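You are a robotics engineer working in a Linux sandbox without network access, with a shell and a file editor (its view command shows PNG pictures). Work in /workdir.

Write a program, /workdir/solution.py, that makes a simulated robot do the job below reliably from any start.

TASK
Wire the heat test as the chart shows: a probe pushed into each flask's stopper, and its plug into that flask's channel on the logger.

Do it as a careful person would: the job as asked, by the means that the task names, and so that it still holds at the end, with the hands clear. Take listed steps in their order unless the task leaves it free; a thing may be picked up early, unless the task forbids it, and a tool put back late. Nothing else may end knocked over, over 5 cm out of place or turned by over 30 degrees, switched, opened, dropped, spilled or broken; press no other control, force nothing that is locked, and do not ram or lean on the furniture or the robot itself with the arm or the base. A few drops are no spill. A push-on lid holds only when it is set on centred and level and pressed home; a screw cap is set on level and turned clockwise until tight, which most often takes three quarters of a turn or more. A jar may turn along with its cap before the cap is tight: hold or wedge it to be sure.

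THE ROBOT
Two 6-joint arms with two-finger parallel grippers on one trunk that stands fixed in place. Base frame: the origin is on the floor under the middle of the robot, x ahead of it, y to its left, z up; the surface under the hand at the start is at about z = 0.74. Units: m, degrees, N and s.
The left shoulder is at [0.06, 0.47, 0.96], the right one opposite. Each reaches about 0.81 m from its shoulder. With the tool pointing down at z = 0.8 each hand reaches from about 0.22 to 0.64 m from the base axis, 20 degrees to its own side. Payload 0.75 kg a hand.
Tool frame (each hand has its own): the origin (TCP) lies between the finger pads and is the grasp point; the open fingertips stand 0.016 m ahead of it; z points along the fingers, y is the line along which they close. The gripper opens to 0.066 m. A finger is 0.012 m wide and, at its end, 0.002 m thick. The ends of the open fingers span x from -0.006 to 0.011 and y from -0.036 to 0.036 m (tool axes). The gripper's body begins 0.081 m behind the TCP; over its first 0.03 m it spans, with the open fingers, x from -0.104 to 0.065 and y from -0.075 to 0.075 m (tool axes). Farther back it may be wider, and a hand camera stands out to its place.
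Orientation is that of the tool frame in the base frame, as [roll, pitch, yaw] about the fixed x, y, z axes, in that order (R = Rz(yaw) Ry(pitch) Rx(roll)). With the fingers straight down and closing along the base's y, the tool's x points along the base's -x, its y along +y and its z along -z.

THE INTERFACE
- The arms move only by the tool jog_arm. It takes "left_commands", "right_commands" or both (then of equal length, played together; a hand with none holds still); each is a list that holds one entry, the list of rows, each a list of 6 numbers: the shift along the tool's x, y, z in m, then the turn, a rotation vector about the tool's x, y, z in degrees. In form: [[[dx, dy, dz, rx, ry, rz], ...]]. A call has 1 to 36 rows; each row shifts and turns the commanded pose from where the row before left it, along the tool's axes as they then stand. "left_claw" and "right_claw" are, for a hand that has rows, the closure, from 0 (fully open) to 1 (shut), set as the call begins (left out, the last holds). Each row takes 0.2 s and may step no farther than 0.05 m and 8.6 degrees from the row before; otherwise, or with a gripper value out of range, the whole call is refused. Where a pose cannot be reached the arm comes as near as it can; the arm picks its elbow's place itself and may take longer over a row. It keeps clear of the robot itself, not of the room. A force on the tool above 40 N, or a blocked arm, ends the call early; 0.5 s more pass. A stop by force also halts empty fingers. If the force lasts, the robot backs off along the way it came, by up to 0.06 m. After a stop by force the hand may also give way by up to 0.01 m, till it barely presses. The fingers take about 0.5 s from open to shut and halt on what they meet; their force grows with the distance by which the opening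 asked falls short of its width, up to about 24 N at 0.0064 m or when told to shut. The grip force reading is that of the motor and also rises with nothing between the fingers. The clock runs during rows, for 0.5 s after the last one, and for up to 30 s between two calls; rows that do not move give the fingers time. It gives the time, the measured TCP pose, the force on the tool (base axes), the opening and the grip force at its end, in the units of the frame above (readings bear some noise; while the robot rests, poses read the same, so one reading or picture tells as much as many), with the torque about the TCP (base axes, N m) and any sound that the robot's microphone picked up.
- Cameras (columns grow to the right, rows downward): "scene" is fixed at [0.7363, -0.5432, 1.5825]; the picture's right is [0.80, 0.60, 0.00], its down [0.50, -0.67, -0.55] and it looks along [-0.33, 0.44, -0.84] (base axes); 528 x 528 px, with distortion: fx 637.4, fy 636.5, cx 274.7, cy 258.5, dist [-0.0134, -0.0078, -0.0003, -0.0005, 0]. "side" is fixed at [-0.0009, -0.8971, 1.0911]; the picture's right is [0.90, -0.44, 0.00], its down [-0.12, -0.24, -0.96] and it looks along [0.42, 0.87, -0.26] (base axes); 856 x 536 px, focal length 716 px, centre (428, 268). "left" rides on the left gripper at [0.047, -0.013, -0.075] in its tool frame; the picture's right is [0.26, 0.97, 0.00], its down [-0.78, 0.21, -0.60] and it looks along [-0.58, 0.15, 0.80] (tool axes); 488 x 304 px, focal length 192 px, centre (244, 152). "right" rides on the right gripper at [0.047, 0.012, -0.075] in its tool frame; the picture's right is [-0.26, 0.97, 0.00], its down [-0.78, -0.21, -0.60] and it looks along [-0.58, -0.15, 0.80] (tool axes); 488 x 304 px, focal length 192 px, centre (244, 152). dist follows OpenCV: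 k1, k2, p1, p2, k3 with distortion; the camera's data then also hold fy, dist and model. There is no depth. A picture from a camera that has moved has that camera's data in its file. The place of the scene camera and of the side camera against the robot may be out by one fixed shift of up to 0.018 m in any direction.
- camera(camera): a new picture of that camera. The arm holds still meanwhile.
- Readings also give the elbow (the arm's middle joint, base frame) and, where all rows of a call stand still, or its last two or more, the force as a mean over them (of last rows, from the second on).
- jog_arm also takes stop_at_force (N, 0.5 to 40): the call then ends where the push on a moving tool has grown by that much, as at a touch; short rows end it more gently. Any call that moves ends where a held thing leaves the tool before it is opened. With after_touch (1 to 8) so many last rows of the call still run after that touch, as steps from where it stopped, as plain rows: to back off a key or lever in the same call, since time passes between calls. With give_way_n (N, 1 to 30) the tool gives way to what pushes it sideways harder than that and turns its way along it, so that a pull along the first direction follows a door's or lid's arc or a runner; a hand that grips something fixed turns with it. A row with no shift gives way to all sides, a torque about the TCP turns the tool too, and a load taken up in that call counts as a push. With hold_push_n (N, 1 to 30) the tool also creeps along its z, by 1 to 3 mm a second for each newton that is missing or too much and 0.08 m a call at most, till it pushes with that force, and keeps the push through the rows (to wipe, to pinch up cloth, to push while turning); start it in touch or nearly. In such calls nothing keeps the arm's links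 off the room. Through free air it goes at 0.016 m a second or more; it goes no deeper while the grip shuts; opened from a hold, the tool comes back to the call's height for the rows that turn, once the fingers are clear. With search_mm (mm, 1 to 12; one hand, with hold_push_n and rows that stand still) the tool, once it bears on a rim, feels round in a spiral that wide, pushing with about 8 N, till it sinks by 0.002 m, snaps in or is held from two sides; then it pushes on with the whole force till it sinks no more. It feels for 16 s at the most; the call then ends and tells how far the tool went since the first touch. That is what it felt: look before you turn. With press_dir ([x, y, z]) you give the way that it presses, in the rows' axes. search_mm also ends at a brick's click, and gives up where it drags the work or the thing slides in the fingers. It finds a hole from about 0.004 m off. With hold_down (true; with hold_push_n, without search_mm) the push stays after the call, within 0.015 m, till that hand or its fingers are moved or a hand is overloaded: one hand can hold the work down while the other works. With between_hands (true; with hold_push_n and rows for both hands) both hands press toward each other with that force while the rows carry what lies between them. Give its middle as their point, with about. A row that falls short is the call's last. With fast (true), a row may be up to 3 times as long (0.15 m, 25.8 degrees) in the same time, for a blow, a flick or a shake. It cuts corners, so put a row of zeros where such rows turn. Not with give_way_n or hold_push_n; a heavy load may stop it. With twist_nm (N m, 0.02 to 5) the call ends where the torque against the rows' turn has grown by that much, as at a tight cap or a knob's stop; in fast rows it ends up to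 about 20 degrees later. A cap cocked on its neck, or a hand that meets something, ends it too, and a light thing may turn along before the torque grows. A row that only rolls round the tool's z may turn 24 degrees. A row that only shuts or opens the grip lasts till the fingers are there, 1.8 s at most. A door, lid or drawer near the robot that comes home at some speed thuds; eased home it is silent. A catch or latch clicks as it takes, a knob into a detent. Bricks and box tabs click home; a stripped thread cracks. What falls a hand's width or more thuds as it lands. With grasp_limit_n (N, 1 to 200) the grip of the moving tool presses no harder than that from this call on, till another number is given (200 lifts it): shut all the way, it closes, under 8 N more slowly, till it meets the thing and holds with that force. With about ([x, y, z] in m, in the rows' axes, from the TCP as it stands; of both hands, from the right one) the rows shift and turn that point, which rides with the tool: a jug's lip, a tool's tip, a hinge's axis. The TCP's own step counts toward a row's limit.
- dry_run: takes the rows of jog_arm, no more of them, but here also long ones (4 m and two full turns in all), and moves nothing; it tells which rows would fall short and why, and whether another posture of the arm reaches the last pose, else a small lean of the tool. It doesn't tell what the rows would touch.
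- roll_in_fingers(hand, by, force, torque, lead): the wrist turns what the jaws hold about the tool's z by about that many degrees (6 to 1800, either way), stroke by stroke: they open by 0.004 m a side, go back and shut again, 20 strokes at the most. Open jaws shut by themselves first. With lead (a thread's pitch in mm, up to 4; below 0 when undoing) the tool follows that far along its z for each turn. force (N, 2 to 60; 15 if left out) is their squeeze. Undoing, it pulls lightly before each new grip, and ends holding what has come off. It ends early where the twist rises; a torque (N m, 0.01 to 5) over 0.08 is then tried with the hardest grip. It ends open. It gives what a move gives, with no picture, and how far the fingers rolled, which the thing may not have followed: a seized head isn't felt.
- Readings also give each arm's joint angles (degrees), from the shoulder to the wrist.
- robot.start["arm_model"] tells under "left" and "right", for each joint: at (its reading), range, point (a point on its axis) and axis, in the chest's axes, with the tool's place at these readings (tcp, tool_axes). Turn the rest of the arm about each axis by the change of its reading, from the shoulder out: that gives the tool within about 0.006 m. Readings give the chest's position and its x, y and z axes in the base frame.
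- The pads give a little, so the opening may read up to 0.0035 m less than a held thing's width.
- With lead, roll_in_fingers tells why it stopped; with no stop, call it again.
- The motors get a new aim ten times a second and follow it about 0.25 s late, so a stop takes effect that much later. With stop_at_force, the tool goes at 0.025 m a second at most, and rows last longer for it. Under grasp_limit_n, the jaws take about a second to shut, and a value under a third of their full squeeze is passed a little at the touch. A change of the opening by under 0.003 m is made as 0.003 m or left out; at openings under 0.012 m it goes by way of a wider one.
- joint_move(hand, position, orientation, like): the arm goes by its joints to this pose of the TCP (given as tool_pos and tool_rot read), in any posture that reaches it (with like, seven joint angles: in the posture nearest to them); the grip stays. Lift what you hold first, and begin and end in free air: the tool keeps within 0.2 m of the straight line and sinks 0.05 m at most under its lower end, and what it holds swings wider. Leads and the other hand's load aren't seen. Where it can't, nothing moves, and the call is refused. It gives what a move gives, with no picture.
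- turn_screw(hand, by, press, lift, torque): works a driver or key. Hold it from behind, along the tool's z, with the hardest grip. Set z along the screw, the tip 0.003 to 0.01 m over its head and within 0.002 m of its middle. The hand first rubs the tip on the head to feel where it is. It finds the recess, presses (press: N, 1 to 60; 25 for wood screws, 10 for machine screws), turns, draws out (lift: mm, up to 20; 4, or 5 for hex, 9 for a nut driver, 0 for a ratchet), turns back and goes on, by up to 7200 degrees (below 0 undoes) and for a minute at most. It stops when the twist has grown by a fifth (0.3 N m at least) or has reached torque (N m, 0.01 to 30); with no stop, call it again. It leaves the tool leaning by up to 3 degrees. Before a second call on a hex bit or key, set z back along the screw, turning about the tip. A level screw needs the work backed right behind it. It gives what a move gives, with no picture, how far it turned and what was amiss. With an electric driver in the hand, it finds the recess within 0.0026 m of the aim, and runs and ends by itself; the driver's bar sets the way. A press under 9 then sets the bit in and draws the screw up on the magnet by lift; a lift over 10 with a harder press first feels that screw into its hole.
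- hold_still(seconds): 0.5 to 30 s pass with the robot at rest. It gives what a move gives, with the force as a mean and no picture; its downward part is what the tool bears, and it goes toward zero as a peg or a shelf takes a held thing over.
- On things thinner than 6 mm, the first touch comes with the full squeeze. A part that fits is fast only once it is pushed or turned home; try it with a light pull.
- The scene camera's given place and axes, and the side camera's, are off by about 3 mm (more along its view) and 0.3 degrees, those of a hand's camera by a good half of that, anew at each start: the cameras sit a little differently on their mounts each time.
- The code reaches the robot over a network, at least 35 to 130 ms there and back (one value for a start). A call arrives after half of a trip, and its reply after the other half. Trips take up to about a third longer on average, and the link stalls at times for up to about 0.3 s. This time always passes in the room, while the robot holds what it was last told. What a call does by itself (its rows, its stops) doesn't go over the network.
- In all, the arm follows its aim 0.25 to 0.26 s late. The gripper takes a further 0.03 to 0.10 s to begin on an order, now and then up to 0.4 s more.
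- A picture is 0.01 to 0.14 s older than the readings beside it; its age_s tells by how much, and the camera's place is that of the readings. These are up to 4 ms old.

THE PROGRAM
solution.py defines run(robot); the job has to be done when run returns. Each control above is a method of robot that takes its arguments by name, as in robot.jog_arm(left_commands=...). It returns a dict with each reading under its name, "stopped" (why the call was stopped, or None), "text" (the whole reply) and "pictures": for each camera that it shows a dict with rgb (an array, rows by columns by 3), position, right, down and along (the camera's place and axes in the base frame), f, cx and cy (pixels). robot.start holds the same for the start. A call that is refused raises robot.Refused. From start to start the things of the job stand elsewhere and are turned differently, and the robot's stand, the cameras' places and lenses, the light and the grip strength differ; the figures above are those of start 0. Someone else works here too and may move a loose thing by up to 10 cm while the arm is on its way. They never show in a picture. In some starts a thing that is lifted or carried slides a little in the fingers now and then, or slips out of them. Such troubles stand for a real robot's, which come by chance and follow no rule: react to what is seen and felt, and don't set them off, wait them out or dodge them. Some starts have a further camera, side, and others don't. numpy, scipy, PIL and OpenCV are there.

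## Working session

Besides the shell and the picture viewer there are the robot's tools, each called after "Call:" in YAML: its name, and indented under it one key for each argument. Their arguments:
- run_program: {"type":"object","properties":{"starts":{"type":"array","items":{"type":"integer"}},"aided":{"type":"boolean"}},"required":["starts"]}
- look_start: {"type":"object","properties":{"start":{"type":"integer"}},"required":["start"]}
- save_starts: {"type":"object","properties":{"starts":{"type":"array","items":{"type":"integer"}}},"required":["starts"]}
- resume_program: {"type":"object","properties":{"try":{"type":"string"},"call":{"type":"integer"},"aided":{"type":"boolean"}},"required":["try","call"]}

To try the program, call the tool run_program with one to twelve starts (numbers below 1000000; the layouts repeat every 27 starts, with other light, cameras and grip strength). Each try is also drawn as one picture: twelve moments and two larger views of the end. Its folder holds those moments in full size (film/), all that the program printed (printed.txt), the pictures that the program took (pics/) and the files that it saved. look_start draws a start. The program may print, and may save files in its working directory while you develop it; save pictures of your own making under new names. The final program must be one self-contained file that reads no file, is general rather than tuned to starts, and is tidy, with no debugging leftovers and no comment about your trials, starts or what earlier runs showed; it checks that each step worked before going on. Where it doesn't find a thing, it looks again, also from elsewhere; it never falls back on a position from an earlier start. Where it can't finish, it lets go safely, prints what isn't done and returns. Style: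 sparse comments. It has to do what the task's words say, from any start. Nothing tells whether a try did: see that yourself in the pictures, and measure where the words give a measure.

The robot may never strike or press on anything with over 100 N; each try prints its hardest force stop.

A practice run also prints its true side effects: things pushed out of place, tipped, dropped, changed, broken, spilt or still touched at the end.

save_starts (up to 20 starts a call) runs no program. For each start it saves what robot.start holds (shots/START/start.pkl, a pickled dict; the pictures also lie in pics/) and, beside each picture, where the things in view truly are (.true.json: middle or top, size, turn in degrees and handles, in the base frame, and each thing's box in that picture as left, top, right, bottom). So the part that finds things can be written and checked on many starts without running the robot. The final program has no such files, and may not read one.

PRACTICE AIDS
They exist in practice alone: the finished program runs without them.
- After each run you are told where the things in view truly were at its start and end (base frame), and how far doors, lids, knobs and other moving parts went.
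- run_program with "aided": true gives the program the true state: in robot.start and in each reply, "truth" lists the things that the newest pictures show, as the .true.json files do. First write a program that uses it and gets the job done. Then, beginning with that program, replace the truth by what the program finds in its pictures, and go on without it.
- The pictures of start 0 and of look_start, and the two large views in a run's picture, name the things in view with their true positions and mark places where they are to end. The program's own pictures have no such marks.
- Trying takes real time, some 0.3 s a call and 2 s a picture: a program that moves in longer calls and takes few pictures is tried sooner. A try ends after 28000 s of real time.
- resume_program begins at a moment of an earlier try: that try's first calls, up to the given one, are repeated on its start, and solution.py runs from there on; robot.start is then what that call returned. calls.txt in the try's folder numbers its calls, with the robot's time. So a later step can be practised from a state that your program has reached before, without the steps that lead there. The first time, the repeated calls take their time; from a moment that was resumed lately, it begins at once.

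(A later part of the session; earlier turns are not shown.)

```bash
cd /workdir; ls -R runs/003_start0 | head -40; cut -c1-260 runs/003_start0/printed.txt | head -62
```

```text
runs/003_start0:
calls.txt
film
film.png
pics
printed.txt
solution.py

runs/003_start0/film:
00_0s.png
01_5s.png
02_5s.png
03_11s.png
04_16s.png
05_21s.png
06_21s.png
07_27s.png
08_32s.png
09_43s.png
10_43s.png
11_43s.png

runs/003_start0/pics:
000_left.json
000_left.png
000_right.json
000_right.png
000_scene.json
000_scene.png
000_side.json
000_side.png
047_left.json
047_left.png
/workdir/runs/003_start0 ['.link', 'solution.py', 'printed.txt', 'pics'] True 3.13.15 (main, Aug  5 2026, 12:25:43) [GCC 15.3.0] 2
['Refused', 'start']
start 0.0 [0.3428, 0.0813, 1.0002] [179.2, -0.5, 179.8] [0.3, 0.5, 0.4] 0.066 [54.0, 25.8, 0.0, 65.0, 0.0, 90.2, 53.7] None
[{'name': 'probe lead', 'centre': [0.274, -0.087, 0.743], 'corners': [[0.28, -0.384, 0.747], [0.262, 0.21, 0.747], [0.262, 0.21, 0.747], [0.28, -0.384, 0.747]], 'top_z': 0.747}, {'name': 'temperature probe', 'centre': [0.261, 0.257, 0.747], 'size': [0.015, 0.0
zero 0.8 [0.3429, 0.0811, 1.0] [179.3, -0.5, 179.8] [-1.5, 3.1, -1.2] 0.066 [54.0, 25.8, 0.0, 65.0, 0.0, 90.0, 53.7] None
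clock: 0.8
left_tool_pos: [0.3429, 0.0811, 1.0]
left_tool_rot: [179.3, -0.5, 179.8]
left_wrist_force: [-1.5, 3.1, -1.2]
left_mean force: [1.42, -1.48, 0.92]
left_ft_torque: [-0.12, -0.09, -0.02]
left_gripper_width: 0.066
left_grasp_force: 0.1
left_joint angles: [54.0, 25.8, 0.0, 65.0, 0.0, 90.0, 53.7]
left_elbow: [0.168, 0.3211, 1.204]
right_tool_pos: [0.3441, -0.2356, 1.049]
right_tool_rot: [-179.5, -0.7, -180.0]
right_wrist_force: [-0.9, -0.9, -0.8]
right_mean force: [-0.32, -0.45, -0.43]
right_ft_torque: [0.01, -0.01, 0.02]
right_gripper_width: 0.066
right_grasp_force: 0.1
right_joint angles: [39.5, 2.3, 0.0, 89.3, 0.1, 89.3, 39.4]
right_elbow: [0.115, -0.4251, 1.2572]
left joints allow a turn about the tool's z of: [220.0, -120.0]
chest position: [0.0001, -0.0001, 0.96]
chest axes: [[1.0, 0.0, 0.0], [0.0, 1.0, 0.0], [0.0, 0.0, 1.0]]
dict_keys(['stopped', 'text', 'clock', 'left_tool_pos', 'left_tool_rot', 'left_wrist_force', 'left_mean force', 'left_ft_torque', 'left_gripper_width', 'left_grasp_force', 'left_joint angles', 'left_elbow', 'right_tool_pos', 'right_tool_rot', 'right_wrist_forc
zero 1.6 [0.3429, 0.0811, 1.0001] [179.3, -0.5, 179.8] [-1.1, 2.4, -0.6] 0.066 [54.0, 25.8, 0.0, 65.0, 0.0, 90.1, 53.7] None
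zero 2.4 [0.3429, 0.0811, 1.0001] [179.3, -0.5, 179.8] [-0.2, 0.8, -0.7] 0.066 [54.0, 25.8, 0.0, 65.0, 0.0, 90.1, 53.7] None
zero 3.1 [0.3429, 0.0811, 1.0001] [179.3, -0.5, 179.8] [-1.6, 1.3, -1.4] 0.066 [54.0, 25.8, 0.0, 65.0, 0.0, 90.1, 53.7] None
y+0.12 4.5 [0.3447, 0.1985, 0.9998] [179.0, -1.0, 179.9] [4.9, -4.8, 1.7] 0.066 [43.7, 8.4, 0.0, 91.0, 0.0, 82.2, 43.5] None
zero 5.3 [0.3444, 0.1988, 0.9993] [178.9, -1.1, 179.9] [4.9, -5.7, 1.8] 0.066 [43.7, 8.3, 0.0, 91.1, 0.0, 82.1, 43.5] None
zero 6.0 [0.3443, 0.1989, 0.9993] [178.9, -1.1, 179.9] [5.5, -5.7, 2.1] 0.066 [43.7, 8.3, 0.0, 91.2, 0.0, 82.1, 43.5] None
y-1mm 6.8 [0.3443, 0.199, 0.9993] [178.9, -1.1, 179.9] [3.8, -3.4, -0.4] 0.066 [43.7, 8.3, 0.0, 91.2, 0.0, 82.1, 43.5] None
y-1mm 7.6 [0.3443, 0.199, 0.9994] [178.9, -1.1, 179.9] [2.1, -0.6, -1.0] 0.066 [43.7, 8.3, 0.0, 91.2, 0.0, 82.1, 43.5] None
y-1mm 8.3 [0.3443, 0.1989, 0.9995] [178.9, -1.1, 179.9] [3.5, -1.2, 0.6] 0.066 [43.7, 8.3, 0.0, 91.2, 0.0, 82.1, 43.5] None
y-1mm 9.1 [0.3443, 0.1989, 0.9996] [179.0, -1.0, 179.9] [0.8, -0.2, -1.1] 0.066 [43.7, 8.2, 0.0, 91.2, 0.0, 82.1, 43.5] None
y-1mm 9.9 [0.3436, 0.1983, 0.9999] [179.0, -1.0, 179.9] [0.8, 0.3, -0.5] 0.066 [43.8, 8.2, 0.0, 91.1, 0.0, 82.1, 43.6] None
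y-1mm 10.7 [0.3431, 0.1975, 0.9999] [179.0, -1.0, 179.9] [-1.7, 2.5, -1.7] 0.066 [43.9, 8.2, 0.0, 91.1, 0.0, 82.1, 43.8] None
y-1mm 11.4 [0.3425, 0.1968, 1.0001] [179.0, -1.0, 179.9] [-1.7, 1.2, -1.3] 0.066 [44.0, 8.2, 0.0, 91.1, 0.0, 82.1, 43.9] None
y-1mm 12.2 [0.3424, 0.1958, 1.0007] [179.1, -0.9, 179.9] [-2.6, 3.7, -2.9] 0.066 [44.2, 8.2, 0.0, 91.0, 0.0, 82.1, 44.0] None
up 2mm 13.0 [0.3428, 0.1949, 1.0029] [179.2, -0.7, 179.9] [-3.5, 3.1, -2.9] 0.066 [44.2, 8.2, 0.0, 90.6, 0.0, 82.3, 44.1] None
up 2mm 13.8 [0.3428, 0.1949, 1.0038] [179.2, -0.8, 179.9] [-3.8, 2.0, -3.2] 0.066 [44.2, 8.2, 0.0, 90.4, 0.0, 82.5, 44.1] None
up 2mm 14.5 [0.3428, 0.1948, 1.005] [179.2, -0.8, 179.9] [-3.2, 1.8, -2.1] 0.066 [44.2, 8.2, 0.0, 90.2, 0.0, 82.8, 44.1] None
up 2mm 15.3 [0.3431, 0.1948, 1.0072] [179.2, -0.8, 179.9] [-2.3, 2.7, -2.3] 0.066 [44.2, 8.2, 0.0, 89.8, 0.0, 83.2, 44.1] None
up 2mm 16.1 [0.3429, 0.1948, 1.0085] [179.1, -0.9, 179.9] [-1.5, 2.5, -2.5] 0.066 [44.2, 8.2, 0.0, 89.5, 0.0, 83.5, 44.1] None
up 2mm 16.8 [0.3427, 0.195, 1.0089] [179.0, -1.0, 179.9] [-1.2, 2.3, -3.1] 0.066 [44.2, 8.2, 0.0, 89.4, 0.0, 83.8, 44.1] None
up 2mm 17.6 [0.3429, 0.1948, 1.0107] [179.0, -1.0, 179.9] [-1.1, 1.7, -3.1] 0.066 [44.2, 8.2, 0.0, 89.0, 0.0, 84.2, 44.1] None
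up 2mm 18.4 [0.3431, 0.1946, 1.014] [179.0, -1.0, 179.9] [-1.6, 1.6, -3.5] 0.066 [44.2, 8.2, 0.0, 88.4, 0.0, 84.8, 44.1] None
down 2mm 19.1 [0.3432, 0.1945, 1.0142] [179.0, -1.0, 179.9] [-0.1, 0.5, -1.4] 0.066 [44.2, 8.2, 0.0, 88.4, 0.0, 84.8, 44.1] None
down 2mm 19.9 [0.3437, 0.1938, 1.0141] [179.2, -0.8, 179.9] [1.2, -0.2, 0.2] 0.066 [44.2, 8.2, 0.0, 88.4, 0.0, 84.5, 44.1] None
down 2mm 20.7 [0.3448, 0.1931, 1.0133] [179.5, -0.5, 179.9] [2.9, -2.5, 2.8] 0.066 [44.2, 8.2, 0.0, 88.6, 0.0, 84.0, 44.1] None
down 2mm 21.4 [0.344, 0.1935, 1.0105] [179.4, -0.6, 179.9] [3.0, -1.5, 2.4] 0.066 [44.2, 8.2, 0.0, 89.1, 0.0, 83.6, 44.1] None
down 2mm 22.2 [0.3442, 0.1933, 1.0098] [179.5, -0.5, 179.9] [1.8, -1.9, 1.1] 0.066 [44.2, 8.2, 0.0, 89.3, 0.0, 83.3, 44.1] None
down 2mm 23.0 [0.344, 0.1935, 1.0081] [179.5, -0.5, 179.9] [2.1, -1.7, 2.1] 0.066 [44.2, 8.2, 0.0, 89.5, 0.0, 83.1, 44.1] None
down 2mm 23.8 [0.3439, 0.1935, 1.0063] [179.5, -0.4, 179.9] [1.5, -3.1, 1.5] 0.066 [44.2, 8.2, 0.0, 89.9, 0.0, 82.6, 44.1] None
down 2mm 24.6 [0.3436, 0.1938, 1.004] [179.5, -0.5, 179.9] [2.9, -0.6, 2.1] 0.066 [44.2, 8.2, 0.0, 90.4, 0.0, 82.1, 44.1] None
x 2mm 25.3 [0.3423, 0.1937, 1.0021] [179.4, -0.6, 179.9] [3.4, -2.2, 1.7] 0.066 [44.4, 8.2, 0.0, 90.7, 0.0, 82.0, 44.3] None
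x 2mm 26.1 [0.3407, 0.1941, 1.0008] [179.2, -0.8, 179.9] [3.8, -3.6, 1.1] 0.066 [44.5, 8.2, 0.0, 91.0, 0.0, 82.0, 44.3] None
x 2mm 26.9 [0.3387, 0.1927, 0.9995] [179.1, -0.9, 179.8] [4.5, -3.9, 1.0] 0.066 [44.9, 8.2, 0.0, 91.3, 0.0, 81.8, 44.6] None
x 2mm 27.6 [0.3373, 0.1935, 0.997] [178.9, -1.1, 179.8] [5.5, -4.8, 0.6] 0.066 [44.9, 8.1, 0.0, 91.8, 0.0, 81.6, 44.7] None
```

```bash
cd /workdir; python3 -c "
import cv2
im=cv2.imread('runs/003_start0/pics/047_left.png')
im=(255*(im/255.)**0.7).astype('uint8')
cv2.imwrite('v/a.png',cv2.resize(im,None,fx=2,fy=2,interpolation=cv2.INTER_CUBIC))"; cat runs/003_start0/pics/047_left.json; head -5 runs/003_start0/calls.txt; tail -4 runs/003_start0/calls.txt
```

```text
{"position": [0.2825, 0.1798, 1.0739], "right": [-0.2561, 0.9664, 0.0207], "down": [0.7845, 0.1952, 0.5887], "along": [0.5648, 0.167, -0.8081], "f": 191.5, "cx": 244.0, "cy": 152.0, "age_s": 0.089}1 0.8 s jog_arm
2 1.6 s jog_arm
3 2.4 s jog_arm
4 3.1 s jog_arm
5 4.5 s jog_arm
40 32.3 s jog_arm
41 32.4 s camera
42 32.4 s dry_run
43 43.0 s hold_still
```

View /workdir/v/a.png

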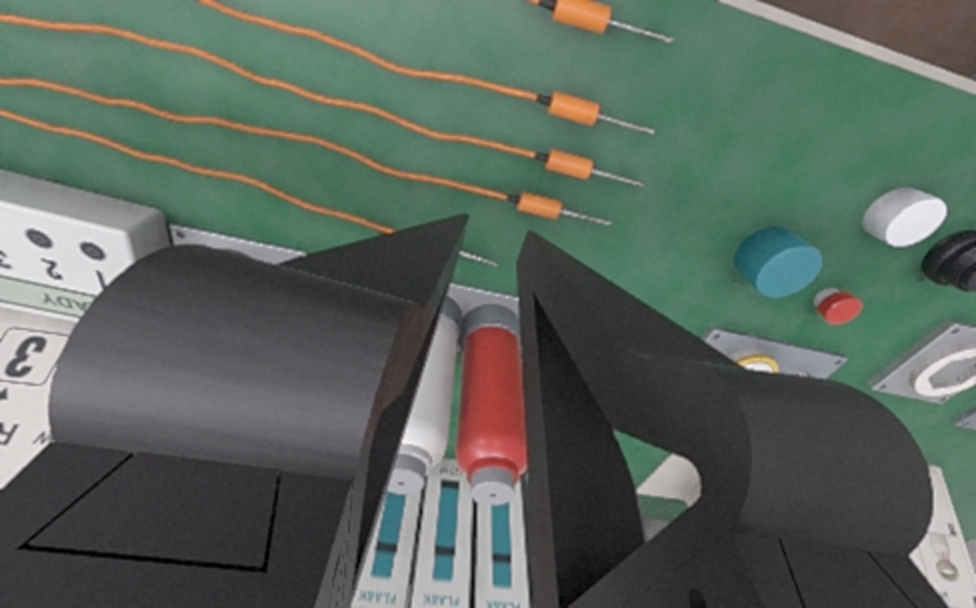

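```bash
cd /workdir; cat > dev/camfit.py <<'E'
import json,pickle,numpy as np,itertools
from scipy.spatial.transform import Rotation as Rot
from scipy.optimize import least_squares
def corners(t):
    a=np.radians(t['yaw']); ax=np.array([-np.sin(a),np.cos(a),0]); n=np.array([np.cos(a),np.sin(a),0])
    s=t['size']
    return np.array([np.array(t['centre'])+i*s[2]/2*ax+j*s[0]/2*n+np.array([0,0,k*s[1]/2]) for i,j,k in itertools.product([-1,1],repeat=3)])
def proj(P,pos,R,p):
    c=(P-pos)@R
    return np.c_[p['cx']+p['f']*c[:,0]/c[:,2],p['cy']+p['f']*c[:,1]/c[:,2]]
for i in range(0,10):
    s=pickle.load(open(f'shots/{i}/start.pkl','rb'))
    for h in ['left','right','scene']:
        p=s['pictures'][h]; T=[t for t in json.load(open(f'shots/{i}/pics/000_{h}.true.json'))['things'] if t['name'] in('temperature probe','logger plug')]
        R=np.c_[p['right'],p['down'],p['along']]
        out=[]
        for t in T[:4]:
            uv=proj(corners(t),p['position'],R,p); b=np.r_[uv.min(0),uv.max(0)]
            out.append(np.round(np.array(t['box'])-b).astype(int).tolist())
        print(i,h,out)
E
python3 dev/camfit.py
```

```text
Traceback (most recent call last):
  File "/workdir/dev/camfit.py", line 19, in <module>
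    out.append(np.round(np.array(t['box'])-b).astype(int).tolist())
                                 ~^^^^^^^
KeyError: 'box'
```

```bash
cd /workdir; sed -i "s/in('temperature probe','logger plug')\]/in('temperature probe','logger plug') and 'box' in t]/" dev/camfit.py; python3 dev/camfit.py
```

```text
0 left [[13, 2, 3, -6], [11, 4, 2, -4], [10, 4, 3, -4], [9, 3, 3, -3]]
0 right [[11, -5, 2, -12], [9, -4, 3, -11], [8, -4, 3, -9], [7, -3, 2, -9]]
0 scene [[7, 5, 0, -4], [11, 1, 2, -8], [7, 5, 0, -4], [10, 2, 2, -7]]
1 left [[-3, -1, -10, -14], [-2, -4, -9, -12], [-3, -3, -8, -11], [-4, -1, -6, -9]]
1 right [[16, -4, 7, -10], [13, -3, 6, -10], [12, -2, 5, -9], [23, 20, -57, 5]]
1 scene [[1, 0, -5, -2], [-1, 3, -5, 0], [1, 0, -5, -2], [-1, 4, -5, 0]]
2 left [[-4, 7, -17, 0], [-6, 6, -18, 0], [-5, 3, -13, -2], [-5, 4, -14, -1]]
2 right [[5, 33, -8, 26], [2, 23, -8, 16], [10, 33, -2, 29], [5, 22, -4, 18]]
2 scene [[6, 2, 4, 0], [6, 1, 4, 0], [7, 3, 3, 1], [7, 5, 0, -2]]
3 left [[16, 7, 10, -5], [12, 1, 10, -8], [13, 1, 10, -8]]
3 right [[4, -2, -9, -11], [5, -3, -5, -7], [3, -2, -4, -10], [4, -2, -3, -9]]
3 scene [[4, 11, -6, -5], [4, 6, -2, -1], [3, 2, -4, -4], [3, 6, -1, -1]]
4 left [[-5, 13, -18, -1], [-2, 7, -11, -2], [2, 7, -8, -2], [-1, 11, -5, 0]]
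4 right [[11, 9, -1, 2], [8, 8, 1, 2], [6, 7, 1, 1], [8, 18, -64, 4]]
4 scene [[3, 0, 0, -6], [5, 1, -2, -4], [3, 0, 0, -7], [5, 1, 2, -4]]
5 left [[7, 10, -9, 0], [4, 10, -5, 0], [4, 8, -4, 1], [5, 8, -3, 0]]
5 right [[11, -4, -2, -21], [12, -15, 2, -20], [9, -11, 4, -17], [8, -9, 4, -16]]
5 scene [[2, 8, -3, 5], [3, 9, -2, 4], [3, 33, -21, 5], [3, 10, -2, 4]]
6 left [[-4, 9, -15, 2], [-6, 8, -15, 1], [-6, 7, -14, 1], [-5, 5, -13, 1]]
6 right [[5, 0, -2, -4], [4, 0, -1, -5], [3, 1, 0, -4], [3, 1, 0, -4]]
6 scene [[9, 11, 0, 2], [8, 8, 2, 2], [5, 11, 0, 3], [7, 8, 1, 2]]
7 left [[15, 1, 8, -7], [14, 4, 8, -5], [9, 7, 5, -2], [11, 5, 6, -3]]
7 right [[11, 10, -2, -4], [9, 1, -1, -3], [15, 1, -1, -2], [11, 3, 0, -4]]
7 scene [[4, 1, -1, -2], [1, 3, -3, -1], [4, 0, -1, -3], [1, 3, -2, -1]]
8 left [[12, -11, 5, -23], [7, -3, 2, -16], [11, -8, 6, -19], [11, -4, 6, -15]]
8 right [[14, -11, 8, -16], [14, -9, 7, -14], [12, -9, 7, -14], [12, -9, 7, -14]]
8 scene [[-3, -1, -9, -6], [-2, -1, -7, -6], [0, 0, -5, -7], [-3, -2, -9, -7]]
9 left [[18, 2, 10, -4], [15, 3, 8, -3], [14, 2, 8, -3], [30, -4, 16, -10]]
9 right [[-6, 6, -17, 2], [-4, 3, -12, -1], [-2, 3, -8, -2], [-1, 1, -6, -4]]
9 scene [[5, -1, -1, -6], [2, 2, -5, -5], [3, -1, -2, -6], [2, 2, -4, -4]]
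```

```bash
cd /workdir; cat > dev/lib0.py <<'E'
import numpy as np, cv2, pickle
from scipy.spatial.transform import Rotation as Rot
np.set_printoptions(precision=4,suppress=True,linewidth=200)
J=[0,1,3,4,5,6]
def unit(v): v=np.asarray(v,float); return v/np.linalg.norm(v)
def rotv(v): return cv2.Rodrigues(np.asarray(v,float))[0]
def logr(R): return Rot.from_matrix(R).as_rotvec()
def pose(p,R):
    T=np.eye(4); T[:3,:3]=R; T[:3,3]=p; return T
def inv(T): return pose(-T[:3,:3].T@T[:3,3],T[:3,:3].T)
def hold_R(a,y,beta):
    a=unit(a); y=unit(y-a*np.dot(a,y)); n=np.cross(y,a); b=np.radians(beta)
    return np.c_[np.sin(b)*a+np.cos(b)*n,y,np.cos(b)*a-np.sin(b)*n]
class Kin:
    def __init__(s,start,side):
        m=start['arm_model'][side]; c=np.array([0,0,0.96])
        s.q0=np.radians(m['at'])[J]; s.lim=np.radians(m['range'])[J]
        s.pt=np.array(m['point'])[J]+c; s.ax=np.array([unit(a) for a in np.array(m['axis'])[J]])
        s.T0=pose(np.array(m['tcp'])+c,Rot.from_matrix(np.array(m['tool_axes']).T).as_matrix())
    def fk(s,q,jac=False):
        T=np.eye(4); A=[];P=[]
        for i in range(6):
            A.append(T[:3,:3]@s.ax[i]); P.append(T[:3,:3]@s.pt[i]+T[:3,3])
            R=rotv(s.ax[i]*(q[i]-s.q0[i])); T=T@pose(s.pt[i]-R@s.pt[i],R)
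        T=T@s.T0
        if not jac: return T
        A=np.array(A);P=np.array(P)
        return T,np.r_[np.cross(A,T[:3,3]-P).T,A.T]
    def ik(s,T,q):
        q=np.array(q,float)
        for _ in range(100):
            F,Jm=s.fk(q,True); e=np.r_[T[:3,3]-F[:3,3],0.2*logr(T[:3,:3]@F[:3,:3].T)]; Jm[3:]*=0.2
            if np.linalg.norm(e)<1e-5: break
            d=np.linalg.solve(Jm.T@Jm+1e-5*np.eye(6),Jm.T@e); d*=min(1,0.25/np.abs(d).max())
            q=np.clip(q+d,s.lim[:,0],s.lim[:,1])
        return q,np.linalg.norm(e)
class Arm:
    def __init__(s,robot,side):
        s.robot=robot; s.side=side; s.k=Kin(robot.start,side); s.read(robot.start); s.cmd=s.T.copy(); s.log=[]
    def read(s,r):
        h=s.side; s.r=r
        s.T=pose(r[h+'_tool_pos'],Rot.from_euler('xyz',r[h+'_tool_rot'],degrees=True).as_matrix())
        s.q=np.radians(r[h+'_joint angles'])[J]; s.w=r[h+'_gripper_width']; s.F=np.array(r[h+'_wrist_force'])
    def play(s,Ts,**kw):
        for i in range(0,len(Ts),36):
            rows=[]
            for T in Ts[i:i+36]:
                D=inv(s.cmd)@T; rows.append([float(v) for v in np.r_[D[:3,3],np.degrees(logr(D[:3,:3]))]]); s.cmd=T
            kw2={(s.side+'_claw' if k=='claw' else k):v for k,v in kw.items()}
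            r=s.robot.jog_arm(**{s.side+'_commands':[rows]},**kw2); s.read(r)
            if r['stopped']:
                print('STOP',r['stopped']); s.cmd=s.T.copy(); break
        return r
    def line(s,T,step=0.03,ang=6,**kw):
        d=T[:3,3]-s.cmd[:3,3]; w=logr(T[:3,:3]@s.cmd[:3,:3].T)
        n=int(max(1,np.ceil(np.linalg.norm(d)/step),np.ceil(np.degrees(np.linalg.norm(w))/ang)))
        return s.play([pose(s.cmd[:3,3]+d*t,rotv(w*t)@s.cmd[:3,:3]) for t in np.arange(1,n+1)/n],**kw)
    def joint(s,T,like=None,**kw):
        q0,_=s.k.ik(s.cmd,s.q); q1,e=s.k.ik(T,q0 if like is None else np.radians(like))
        print('joint',np.degrees(q0).round(),np.degrees(q1).round(),e)
        n=1
        while True:
            Ts=[s.k.fk(q0+(q1-q0)*t) for t in np.arange(n+1)/n]
            if all(np.linalg.norm(a[:3,3]-b[:3,3])<0.04 and np.linalg.norm(logr(a[:3,:3].T@b[:3,:3]))<0.13 for a,b in zip(Ts,Ts[1:])) and np.abs(q1-q0).max()/n<0.16: break
            n+=1
        return s.play(Ts[1:],**kw)
    def settle(s,T,n=3,g=0.8):
        for _ in range(n):
            d=T[:3,3]-s.T[:3,3]; w=logr(T[:3,:3]@s.T[:3,:3].T)
            if np.linalg.norm(d)<0.0007: break
            s.line(pose(s.cmd[:3,3]+g*d,rotv(g*w)@s.cmd[:3,:3]))
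    def go(s,T,**kw): s.line(T,**kw); s.settle(T)
    def claw(s,w,**kw): return s.play([s.cmd]*3,claw=float(np.clip(1-w/0.066,0,1)),**kw)
    def pic(s,cam=None):
        cam=cam or s.side; r=s.robot.camera(camera=cam); p=r['pictures'][cam]; p['truth']=r.get('truth'); p['q']=s.q.copy(); p['T']=s.T.copy(); p['cmd']=s.cmd.copy(); p['cam']=cam; p['w']=s.w
        s.log.append(p); return p
    def show(s,tag=''):
        qc,_=s.k.ik(s.cmd,s.q)
        print(tag,s.side,'p',s.T[:3,3],'cmd-p',((s.cmd[:3,3]-s.T[:3,3])*1e3).round(1),'q',np.degrees(s.q).round(1),'dq',np.degrees(qc-s.q).round(2),'F',s.F,'w',s.w)
E
cat > solution.py <<'E'
import sys; sys.path.insert(0,'/workdir/dev')
from lib0 import *
def look(c,target,side,up):
    # tool pose with the TCP at c, tool z toward target
    z=unit(np.array(target)-c); x=unit(up-z*np.dot(up,z)); return pose(c,np.c_[x,np.cross(z,x),z])
def run(robot):
    L=Arm(robot,'left'); R=Arm(robot,'right')
    D=np.diag([-1.,1,-1])
    # flasks from above
    L.go(pose([0.53,0.10,1.03],rotv([0,-0.2,0])@D)); L.show(); L.pic()
    L.go(pose([0.535,0.12,0.975],rotv([0,-0.2,0])@D)); L.show(); L.pic()
    L.go(pose([0.35,0.28,1.0],D))
    L.go(pose([0.36,0.27,0.85],D)); L.show(); L.pic()
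    L.go(pose([0.38,0.275,0.80],rotv([0,0.4,0])@D)); L.show(); L.pic()
    L.go(pose([0.35,0.28,0.95],D))
    R.go(pose([0.52,-0.22,0.92],D)); R.show(); R.pic()
    R.go(pose([0.55,-0.22,0.85],rotv([0,0.2,0])@D)); R.show(); R.pic()
    R.go(pose([0.4,-0.3,0.95],D))
    R.go(pose([0.38,-0.38,0.80],rotv([0,0.4,0])@D)); R.show(); R.pic()
    R.go(pose([0.36,-0.35,0.92],D)); R.show(); R.pic()
    pickle.dump(L.log+R.log,open('log.pkl','wb'))
    print(R.log[-1]['truth'])
E
cat > dev/mont.py <<'E'
import sys,glob,cv2,numpy as np
# mont.py rundir cols scale pattern [first last]
d=sys.argv[1]; cols=int(sys.argv[2]); sc=float(sys.argv[3]); pat=sys.argv[4]
fs=[f for f in sorted(glob.glob(f'{d}/pics/*.png')) if any(p in f.split('/')[-1] for p in pat.split(',')) and not f.split('/')[-1].startswith('000')]
if len(sys.argv)>5: fs=fs[int(sys.argv[5]):int(sys.argv[6])]
ims=[]
for f in fs:
    im=cv2.imread(f); im=cv2.resize(im,None,fx=sc,fy=sc,interpolation=cv2.INTER_CUBIC if sc>1 else cv2.INTER_AREA)
    cv2.putText(im,f.split('/')[-1][:-4],(3,im.shape[0]-5),0,0.5,(0,255,255),1); ims.append(im)
H=max(i.shape[0] for i in ims);W=max(i.shape[1] for i in ims)
ims=[cv2.copyMakeBorder(i,0,H-i.shape[0],0,W-i.shape[1],0) for i in ims]
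while len(ims)%cols: ims.append(ims[0]*0)
cv2.imwrite('/workdir/v/a.png',np.vstack([np.hstack(ims[i:i+cols]) for i in range(0,len(ims),cols)]))
print(len(fs))
E
```

```text
(no output)
```

Call:
run_program:
  starts: [0]
  aided: true

```text
start 0: the program ran to its end; ended at 52 s after 51 calls; force stops 0; side effects: none; picture: runs/004_start0/film.png
truly, at the start (base frame, m): probe lead middle [0.274, -0.087, 0.743]; temperature probe middle [0.261, 0.257, 0.747], turned 2.0 degrees; logger plug middle [0.28, -0.41, 0.747], turned -178.0 degrees; probe lead middle [0.319, -0.058, 0.743]; temperature probe middle [0.317, 0.274, 0.747], turned 0.0 degrees; logger plug middle [0.317, -0.369, 0.747], turned 180.0 degrees; probe lead middle [0.358, -0.058, 0.743]; temperature probe middle [0.357, 0.286, 0.747], turned 0.0 degrees; logger plug middle [0.357, -0.381, 0.747], turned 180.0 degrees; probe lead middle [0.399, -0.058, 0.743]; temperature probe middle [0.397, 0.274, 0.747], turned 0.0 degrees; logger plug middle [0.397, -0.369, 0.747], turned 180.0 degrees; probe lead middle [0.431, -0.156, 0.743]; temperature probe middle [0.46, 0.187, 0.747], turned -6.0 degrees; logger plug middle [0.396, -0.477, 0.747], turned 174.0 degrees; test flask middle [0.545, 0.052, 0.839], turned -90.0 degrees
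truly, at the end (base frame, m): probe lead middle [0.274, -0.087, 0.743]; temperature probe middle [0.261, 0.257, 0.747], turned 2.0 degrees; logger plug middle [0.28, -0.41, 0.747], turned -178.0 degrees; probe lead middle [0.319, -0.058, 0.743]; temperature probe middle [0.317, 0.274, 0.747], turned 0.0 degrees; logger plug middle [0.317, -0.369, 0.747], turned 180.0 degrees; probe lead middle [0.358, -0.058, 0.743]; temperature probe middle [0.357, 0.286, 0.747], turned 0.0 degrees; logger plug middle [0.357, -0.381, 0.747], turned 180.0 degrees; probe lead middle [0.399, -0.058, 0.743]; temperature probe middle [0.397, 0.274, 0.747], turned 0.0 degrees; logger plug middle [0.397, -0.369, 0.747], turned 180.0 degrees; probe lead middle [0.431, -0.156, 0.743]; temperature probe middle [0.46, 0.187, 0.747], turned -6.0 degrees; logger plug middle [0.396, -0.477, 0.747], turned 174.0 degrees; test flask middle [0.544, 0.25, 0.839], turned -90.0 degrees
 lead', 'centre': [0.274, -0.087, 0.743], 'corners': [[0.28, -0.384, 0.747], [0.262, 0.21, 0.747], [0.262, 0.21, 0.747], [0.28, -0.384, 0.747]], 'top_z': 0.747}, {'name': 'temperature probe', 'centre': [0.261, 0.257, 0.747], 'size': [0.015, 0.015, 0.098], 'yaw': 2.0, 'tilt': 90, 'foot_top_z': [0.737, 0.757]}, {'name': 'logger plug', 'centre': [0.28, -0.41, 0.747], 'size': [0.015, 0.015, 0.056], 'yaw': -178.0, 'tilt': 90, 'foot_top_z': [0.737, 0.757]}, {'name': 'probe lead', 'centre': [0.319, -0.058, 0.743], 'corners': [[0.317, -0.343, 0.747], [0.317, 0.227, 0.747], [0.317, 0.227, 0.747], [0.317, -0.343, 0.747]], 'top_z': 0.747}, {'name': 'temperature probe', 'centre': [0.317, 0.274, 0.747], 'size': [0.015, 0.015, 0.098], 'yaw': 0.0, 'tilt': 90, 'foot_top_z': [0.737, 0.757]}, {'name': 'logger plug', 'centre': [0.317, -0.369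, 0.747], 'size': [0.015, 0.015, 0.056], 'yaw': 180.0, 'tilt': 90, 'foot_top_z': [0.737, 0.757]}, {'name': 'probe lead', 'centre': [0.358, -0.058, 0.743], 'corners': [[0.357, -0.355, 0.747], [0.357, 0.239, 0.747], [0.357, 0.239, 0.747], [0.357, -0.355, 0.747]], 'top_z': 0.747}, {'name': 'temperature probe', 'centre': [0.357, 0.286, 0.747], 'size': [0.015, 0.015, 0.098], 'yaw': 0.0, 'tilt': 90, 'foot_top_z': [0.737, 0.757]}, {'name': 'logger plug', 'centre': [0.357, -0.381, 0.747], 'size': [0.015, 0.015, 0.056], 'yaw': 180.0, 'tilt': 90, 'foot_top_z': [0.737, 0.757]}, {'name': 'probe lead', 'centre': [0.399, -0.058, 0.743], 'corners': [[0.397, -0.343, 0.747], [0.397, 0.227, 0.747], [0.397, 0.227, 0.747], [0.397, -0.343, 0.747]], 'top_z': 0.747}, {'name': 'temperature probe', 'centre': [0.397, 0.274, 0.747], 'size': [0.015, 0.015, 0.098], 'yaw': 0.0, 'tilt': 90, 'foot_top_z': [0.737, 0.757]}, {'name': 'logger plug', 'centre': [0.397, -0.369, 0.747], 'size': [0.015, 0.015, 0.056], 'yaw': 180.0, 'tilt': 90, 'foot_top_z': [0.737, 0.757]}, {'name': 'probe lead', 'centre': [0.431, -0.156, 0.743], 'corners': [[0.456, 0.14, 0.747], [0.456, 0.14, 0.747], [0.399, -0.451, 0.747], [0.399, -0.451, 0.747]], 'top_z': 0.747}, {'name': 'temperature probe', 'centre': [0.46, 0.187, 0.747], 'size': [0.015, 0.015, 0.098], 'yaw': -6.0, 'tilt': 90, 'foot_top_z': [0.737, 0.757]}, {'name': 'logger plug', 'centre': [0.396, -0.477, 0.747], 'size': [0.015, 0.015, 0.056], 'yaw': 174.0, 'tilt': 90, 'foot_top_z': [0.737, 0.757]}, {'name': 'test flask', 'centre': [0.544, 0.25, 0.839], 'size': [0.058, 0.058, 0.186], 'yaw': -90.0, 'tilt': 0, 'foot_top_z': [0.746, 0.932]}]
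```

```bash
cd /workdir; cut -c1-220 runs/004_start0/printed.txt | head -9; python3 dev/mont.py runs/004_start0 2 1.6 left,right
```

```text
 left p [0.4912 0.0974 1.0255] cmd-p [142.4  14.   16.4] q [ 42.9  52.2  13.   -6.2 107.8  40.5] dq [ -7.77   0.5    3.32  -3.29 -12.88  -7.75] F [-2.4  1.5  0. ] w 0.066
 left p [0.5345 0.1186 0.9728] cmd-p [149.9  13.   27.6] q [38.9 47.8 32.4 -6.9 90.5 37.7] dq [ -7.33  15.39 -28.65  -2.97   3.73  -9.13] F [-8.8  6.4 -2.6] w 0.066
 left p [0.36   0.2706 0.8448] cmd-p [173.8  12.    2. ] q [ 33.6  14.1 115.7   0.2  50.6  33.3] dq [-10.42  19.03 -32.17  -5.13   4.97  -7.53] F [-3.9  2.5 -1.3] w 0.066
 left p [0.3746 0.2734 0.7958] cmd-p [187.6  15.5   6.4] q [26.5 33.9 97.3 10.8 71.1 20.9] dq [ -8.1   25.22 -53.54  -6.95  19.64  -2.82] F [-11.9   5.3   2.3] w 0.066
 right p [ 0.5197 -0.2202  0.9161] cmd-p [-0.9 -0.8  5.6] q [28.5 37.1 62.1  0.1 81.2 28.4] dq [ 0.04 -1.06  0.7  -0.24 -0.27  0.27] F [7.7 3.2 0.4] w 0.066
 right p [ 0.5473 -0.2204  0.845 ] cmd-p [ 2.3 -2.  13.6] q [25.3 58.1 37.3  5.  95.6 25.2] dq [-0.22 -2.1   1.18 -0.18 -0.63  0.12] F [14.2  6.2 -1.6] w 0.066
 right p [ 0.3801 -0.3795  0.7996] cmd-p [ 0.9 -3.  -1.3] q [ 12.7  28.6 106.3   5.6  67.7   9.3] dq [-0.19  0.2  -0.12 -0.67  0.04  0.53] F [-3.7 -0.9  1. ] w 0.066
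 right p [ 0.359  -0.3508  0.9192] cmd-p [3.2 0.6 3.9] q [ 21.8  -0.2 118.3  -0.1  62.2  21.9] dq [ 0.   -0.36 -0.42 -0.24 -0.04 -0.07] F [ 1.2  0.3 -0.9] w 0.066
[{'name': 'probe lead', 'centre': [0.274, -0.087, 0.743], 'corners': [[0.28, -0.384, 0.747], [0.262, 0.21, 0.747], [0.262, 0.21, 0.747], [0.28, -0.384, 0.747]], 'top_z': 0.747}, {'name': 'temperature probe', 'centre': [0
8
```

View /workdir/v/a.png

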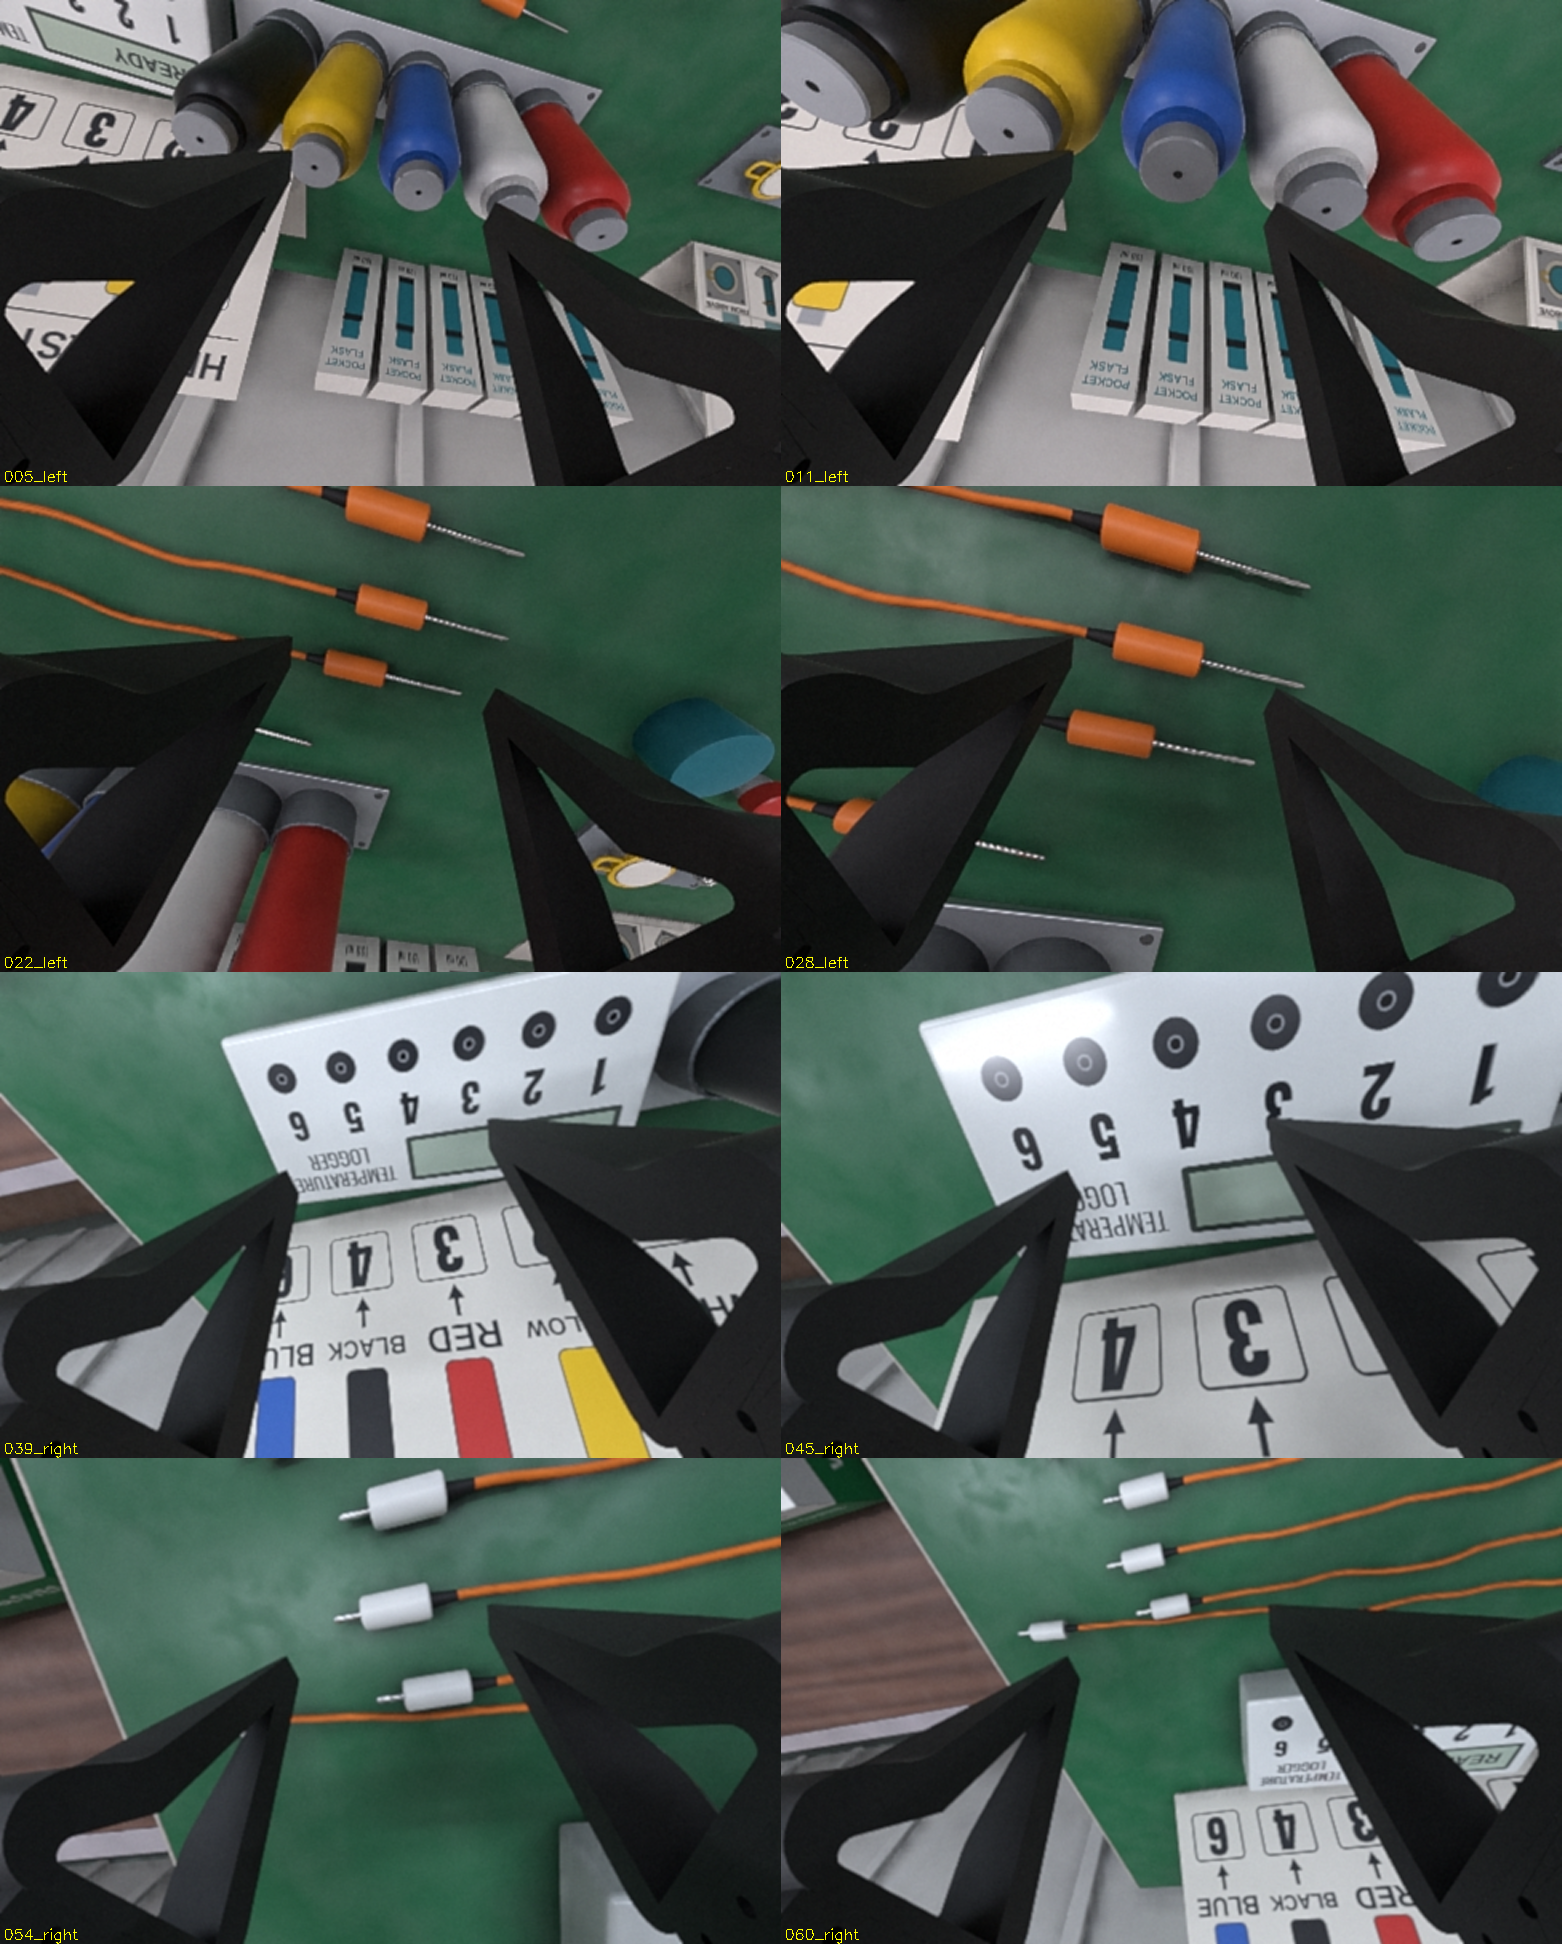

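```bash
cd /workdir; cat > solution.py <<'E'
import sys; sys.path.insert(0,'/workdir/dev')
from lib0 import *
def run(robot):
    sys.stdout=open('out.txt','w')
    L=Arm(robot,'left')
    D=np.diag([-1.,1,-1])
    P=[np.array(t['centre']) for t in robot.start['truth'] if t['name']=='temperature probe']
    c=np.mean(P,0); c[0]-=0.01
    L.joint(pose([c[0],c[1],0.95],D)); L.pic()
    rng=np.random.default_rng(0)
    for yaw,pitch,roll in [(0,20,0),(0,40,0),(-45,30,0),(-90,30,0),(-90,0,0),(-90,-20,0),(-90,-38,0),(-90,30,20),(-90,30,-20),(-45,10,10),(0,10,25),(0,10,-25),(45,30,0),(90,30,0),(90,10,0),(90,0,0),(90,20,15),(0,30,0)]:
        R=rotv([0,0,np.radians(yaw)])@rotv([np.radians(roll),0,0])@rotv([0,np.radians(pitch),0])@D
        for k in range(2):
            d=R@unit([-0.25,0.05,0.85]); cam=c-d*(0.22+0.05*k)+rng.normal(size=3)*0.005
            p=cam-R@[0.047,-0.013,-0.075]
            T=pose(p,R); q,e=L.k.ik(T,L.q)
            if e>1e-3 or p[2]<0.82: print('skip',yaw,pitch,roll,p); continue
            L.joint(T); L.show(); L.pic()
    pickle.dump((L.log,robot.start),open('log.pkl','wb'))
    sys.stdout.flush()
E
```

```text
(no output)
```

Call:
run_program:
  starts: [21]
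  aided: true

```text
start 21: the program ran to its end; ended at 57 s after 74 calls; force stops 1, the hardest at 44 N; side effects: none; picture: runs/005_start21/film.png
truly, at the start (base frame, m): probe lead middle [0.222, -0.001, 0.743]; temperature probe middle [0.225, 0.343, 0.747], turned -1.0 degrees; logger plug middle [0.214, -0.324, 0.747], turned 179.0 degrees; probe lead middle [0.266, 0.007, 0.743]; temperature probe middle [0.271, 0.339, 0.747], turned -1.0 degrees; logger plug middle [0.258, -0.304, 0.747], turned 179.0 degrees; probe lead middle [0.308, -0.008, 0.743]; temperature probe middle [0.307, 0.336, 0.747], turned 0.0 degrees; logger plug middle [0.307, -0.331, 0.747], turned 180.0 degrees; probe lead middle [0.35, 0.002, 0.743]; temperature probe middle [0.344, 0.334, 0.747], turned 1.0 degrees; logger plug middle [0.352, -0.309, 0.747], turned -179.0 degrees; probe lead middle [0.391, -0.008, 0.743]; temperature probe middle [0.387, 0.336, 0.747], turned 0.0 degrees; logger plug middle [0.387, -0.331, 0.747], turned 180.0 degrees; test flask middle [0.495, 0.102, 0.839], turned -90.0 degrees
truly, at the end (base frame, m): probe lead middle [0.222, -0.001, 0.743]; temperature probe middle [0.225, 0.343, 0.747], turned -1.0 degrees; logger plug middle [0.214, -0.324, 0.747], turned 179.0 degrees; probe lead middle [0.266, 0.007, 0.743]; temperature probe middle [0.271, 0.339, 0.747], turned -1.0 degrees; logger plug middle [0.258, -0.304, 0.747], turned 179.0 degrees; probe lead middle [0.308, -0.008, 0.743]; temperature probe middle [0.307, 0.336, 0.747], turned 0.0 degrees; logger plug middle [0.307, -0.331, 0.747], turned 180.0 degrees; probe lead middle [0.35, 0.002, 0.743]; temperature probe middle [0.344, 0.334, 0.747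], turned 1.0 degrees; logger plug middle [0.352, -0.309, 0.747], turned -179.0 degrees; probe lead middle [0.391, -0.008, 0.743]; temperature probe middle [0.387, 0.336, 0.747], turned 0.0 degrees; logger plug middle [0.387, -0.331, 0.747], turned 180.0 degrees; test flask middle [0.495, 0.3, 0.839], turned -89.0 degrees
```

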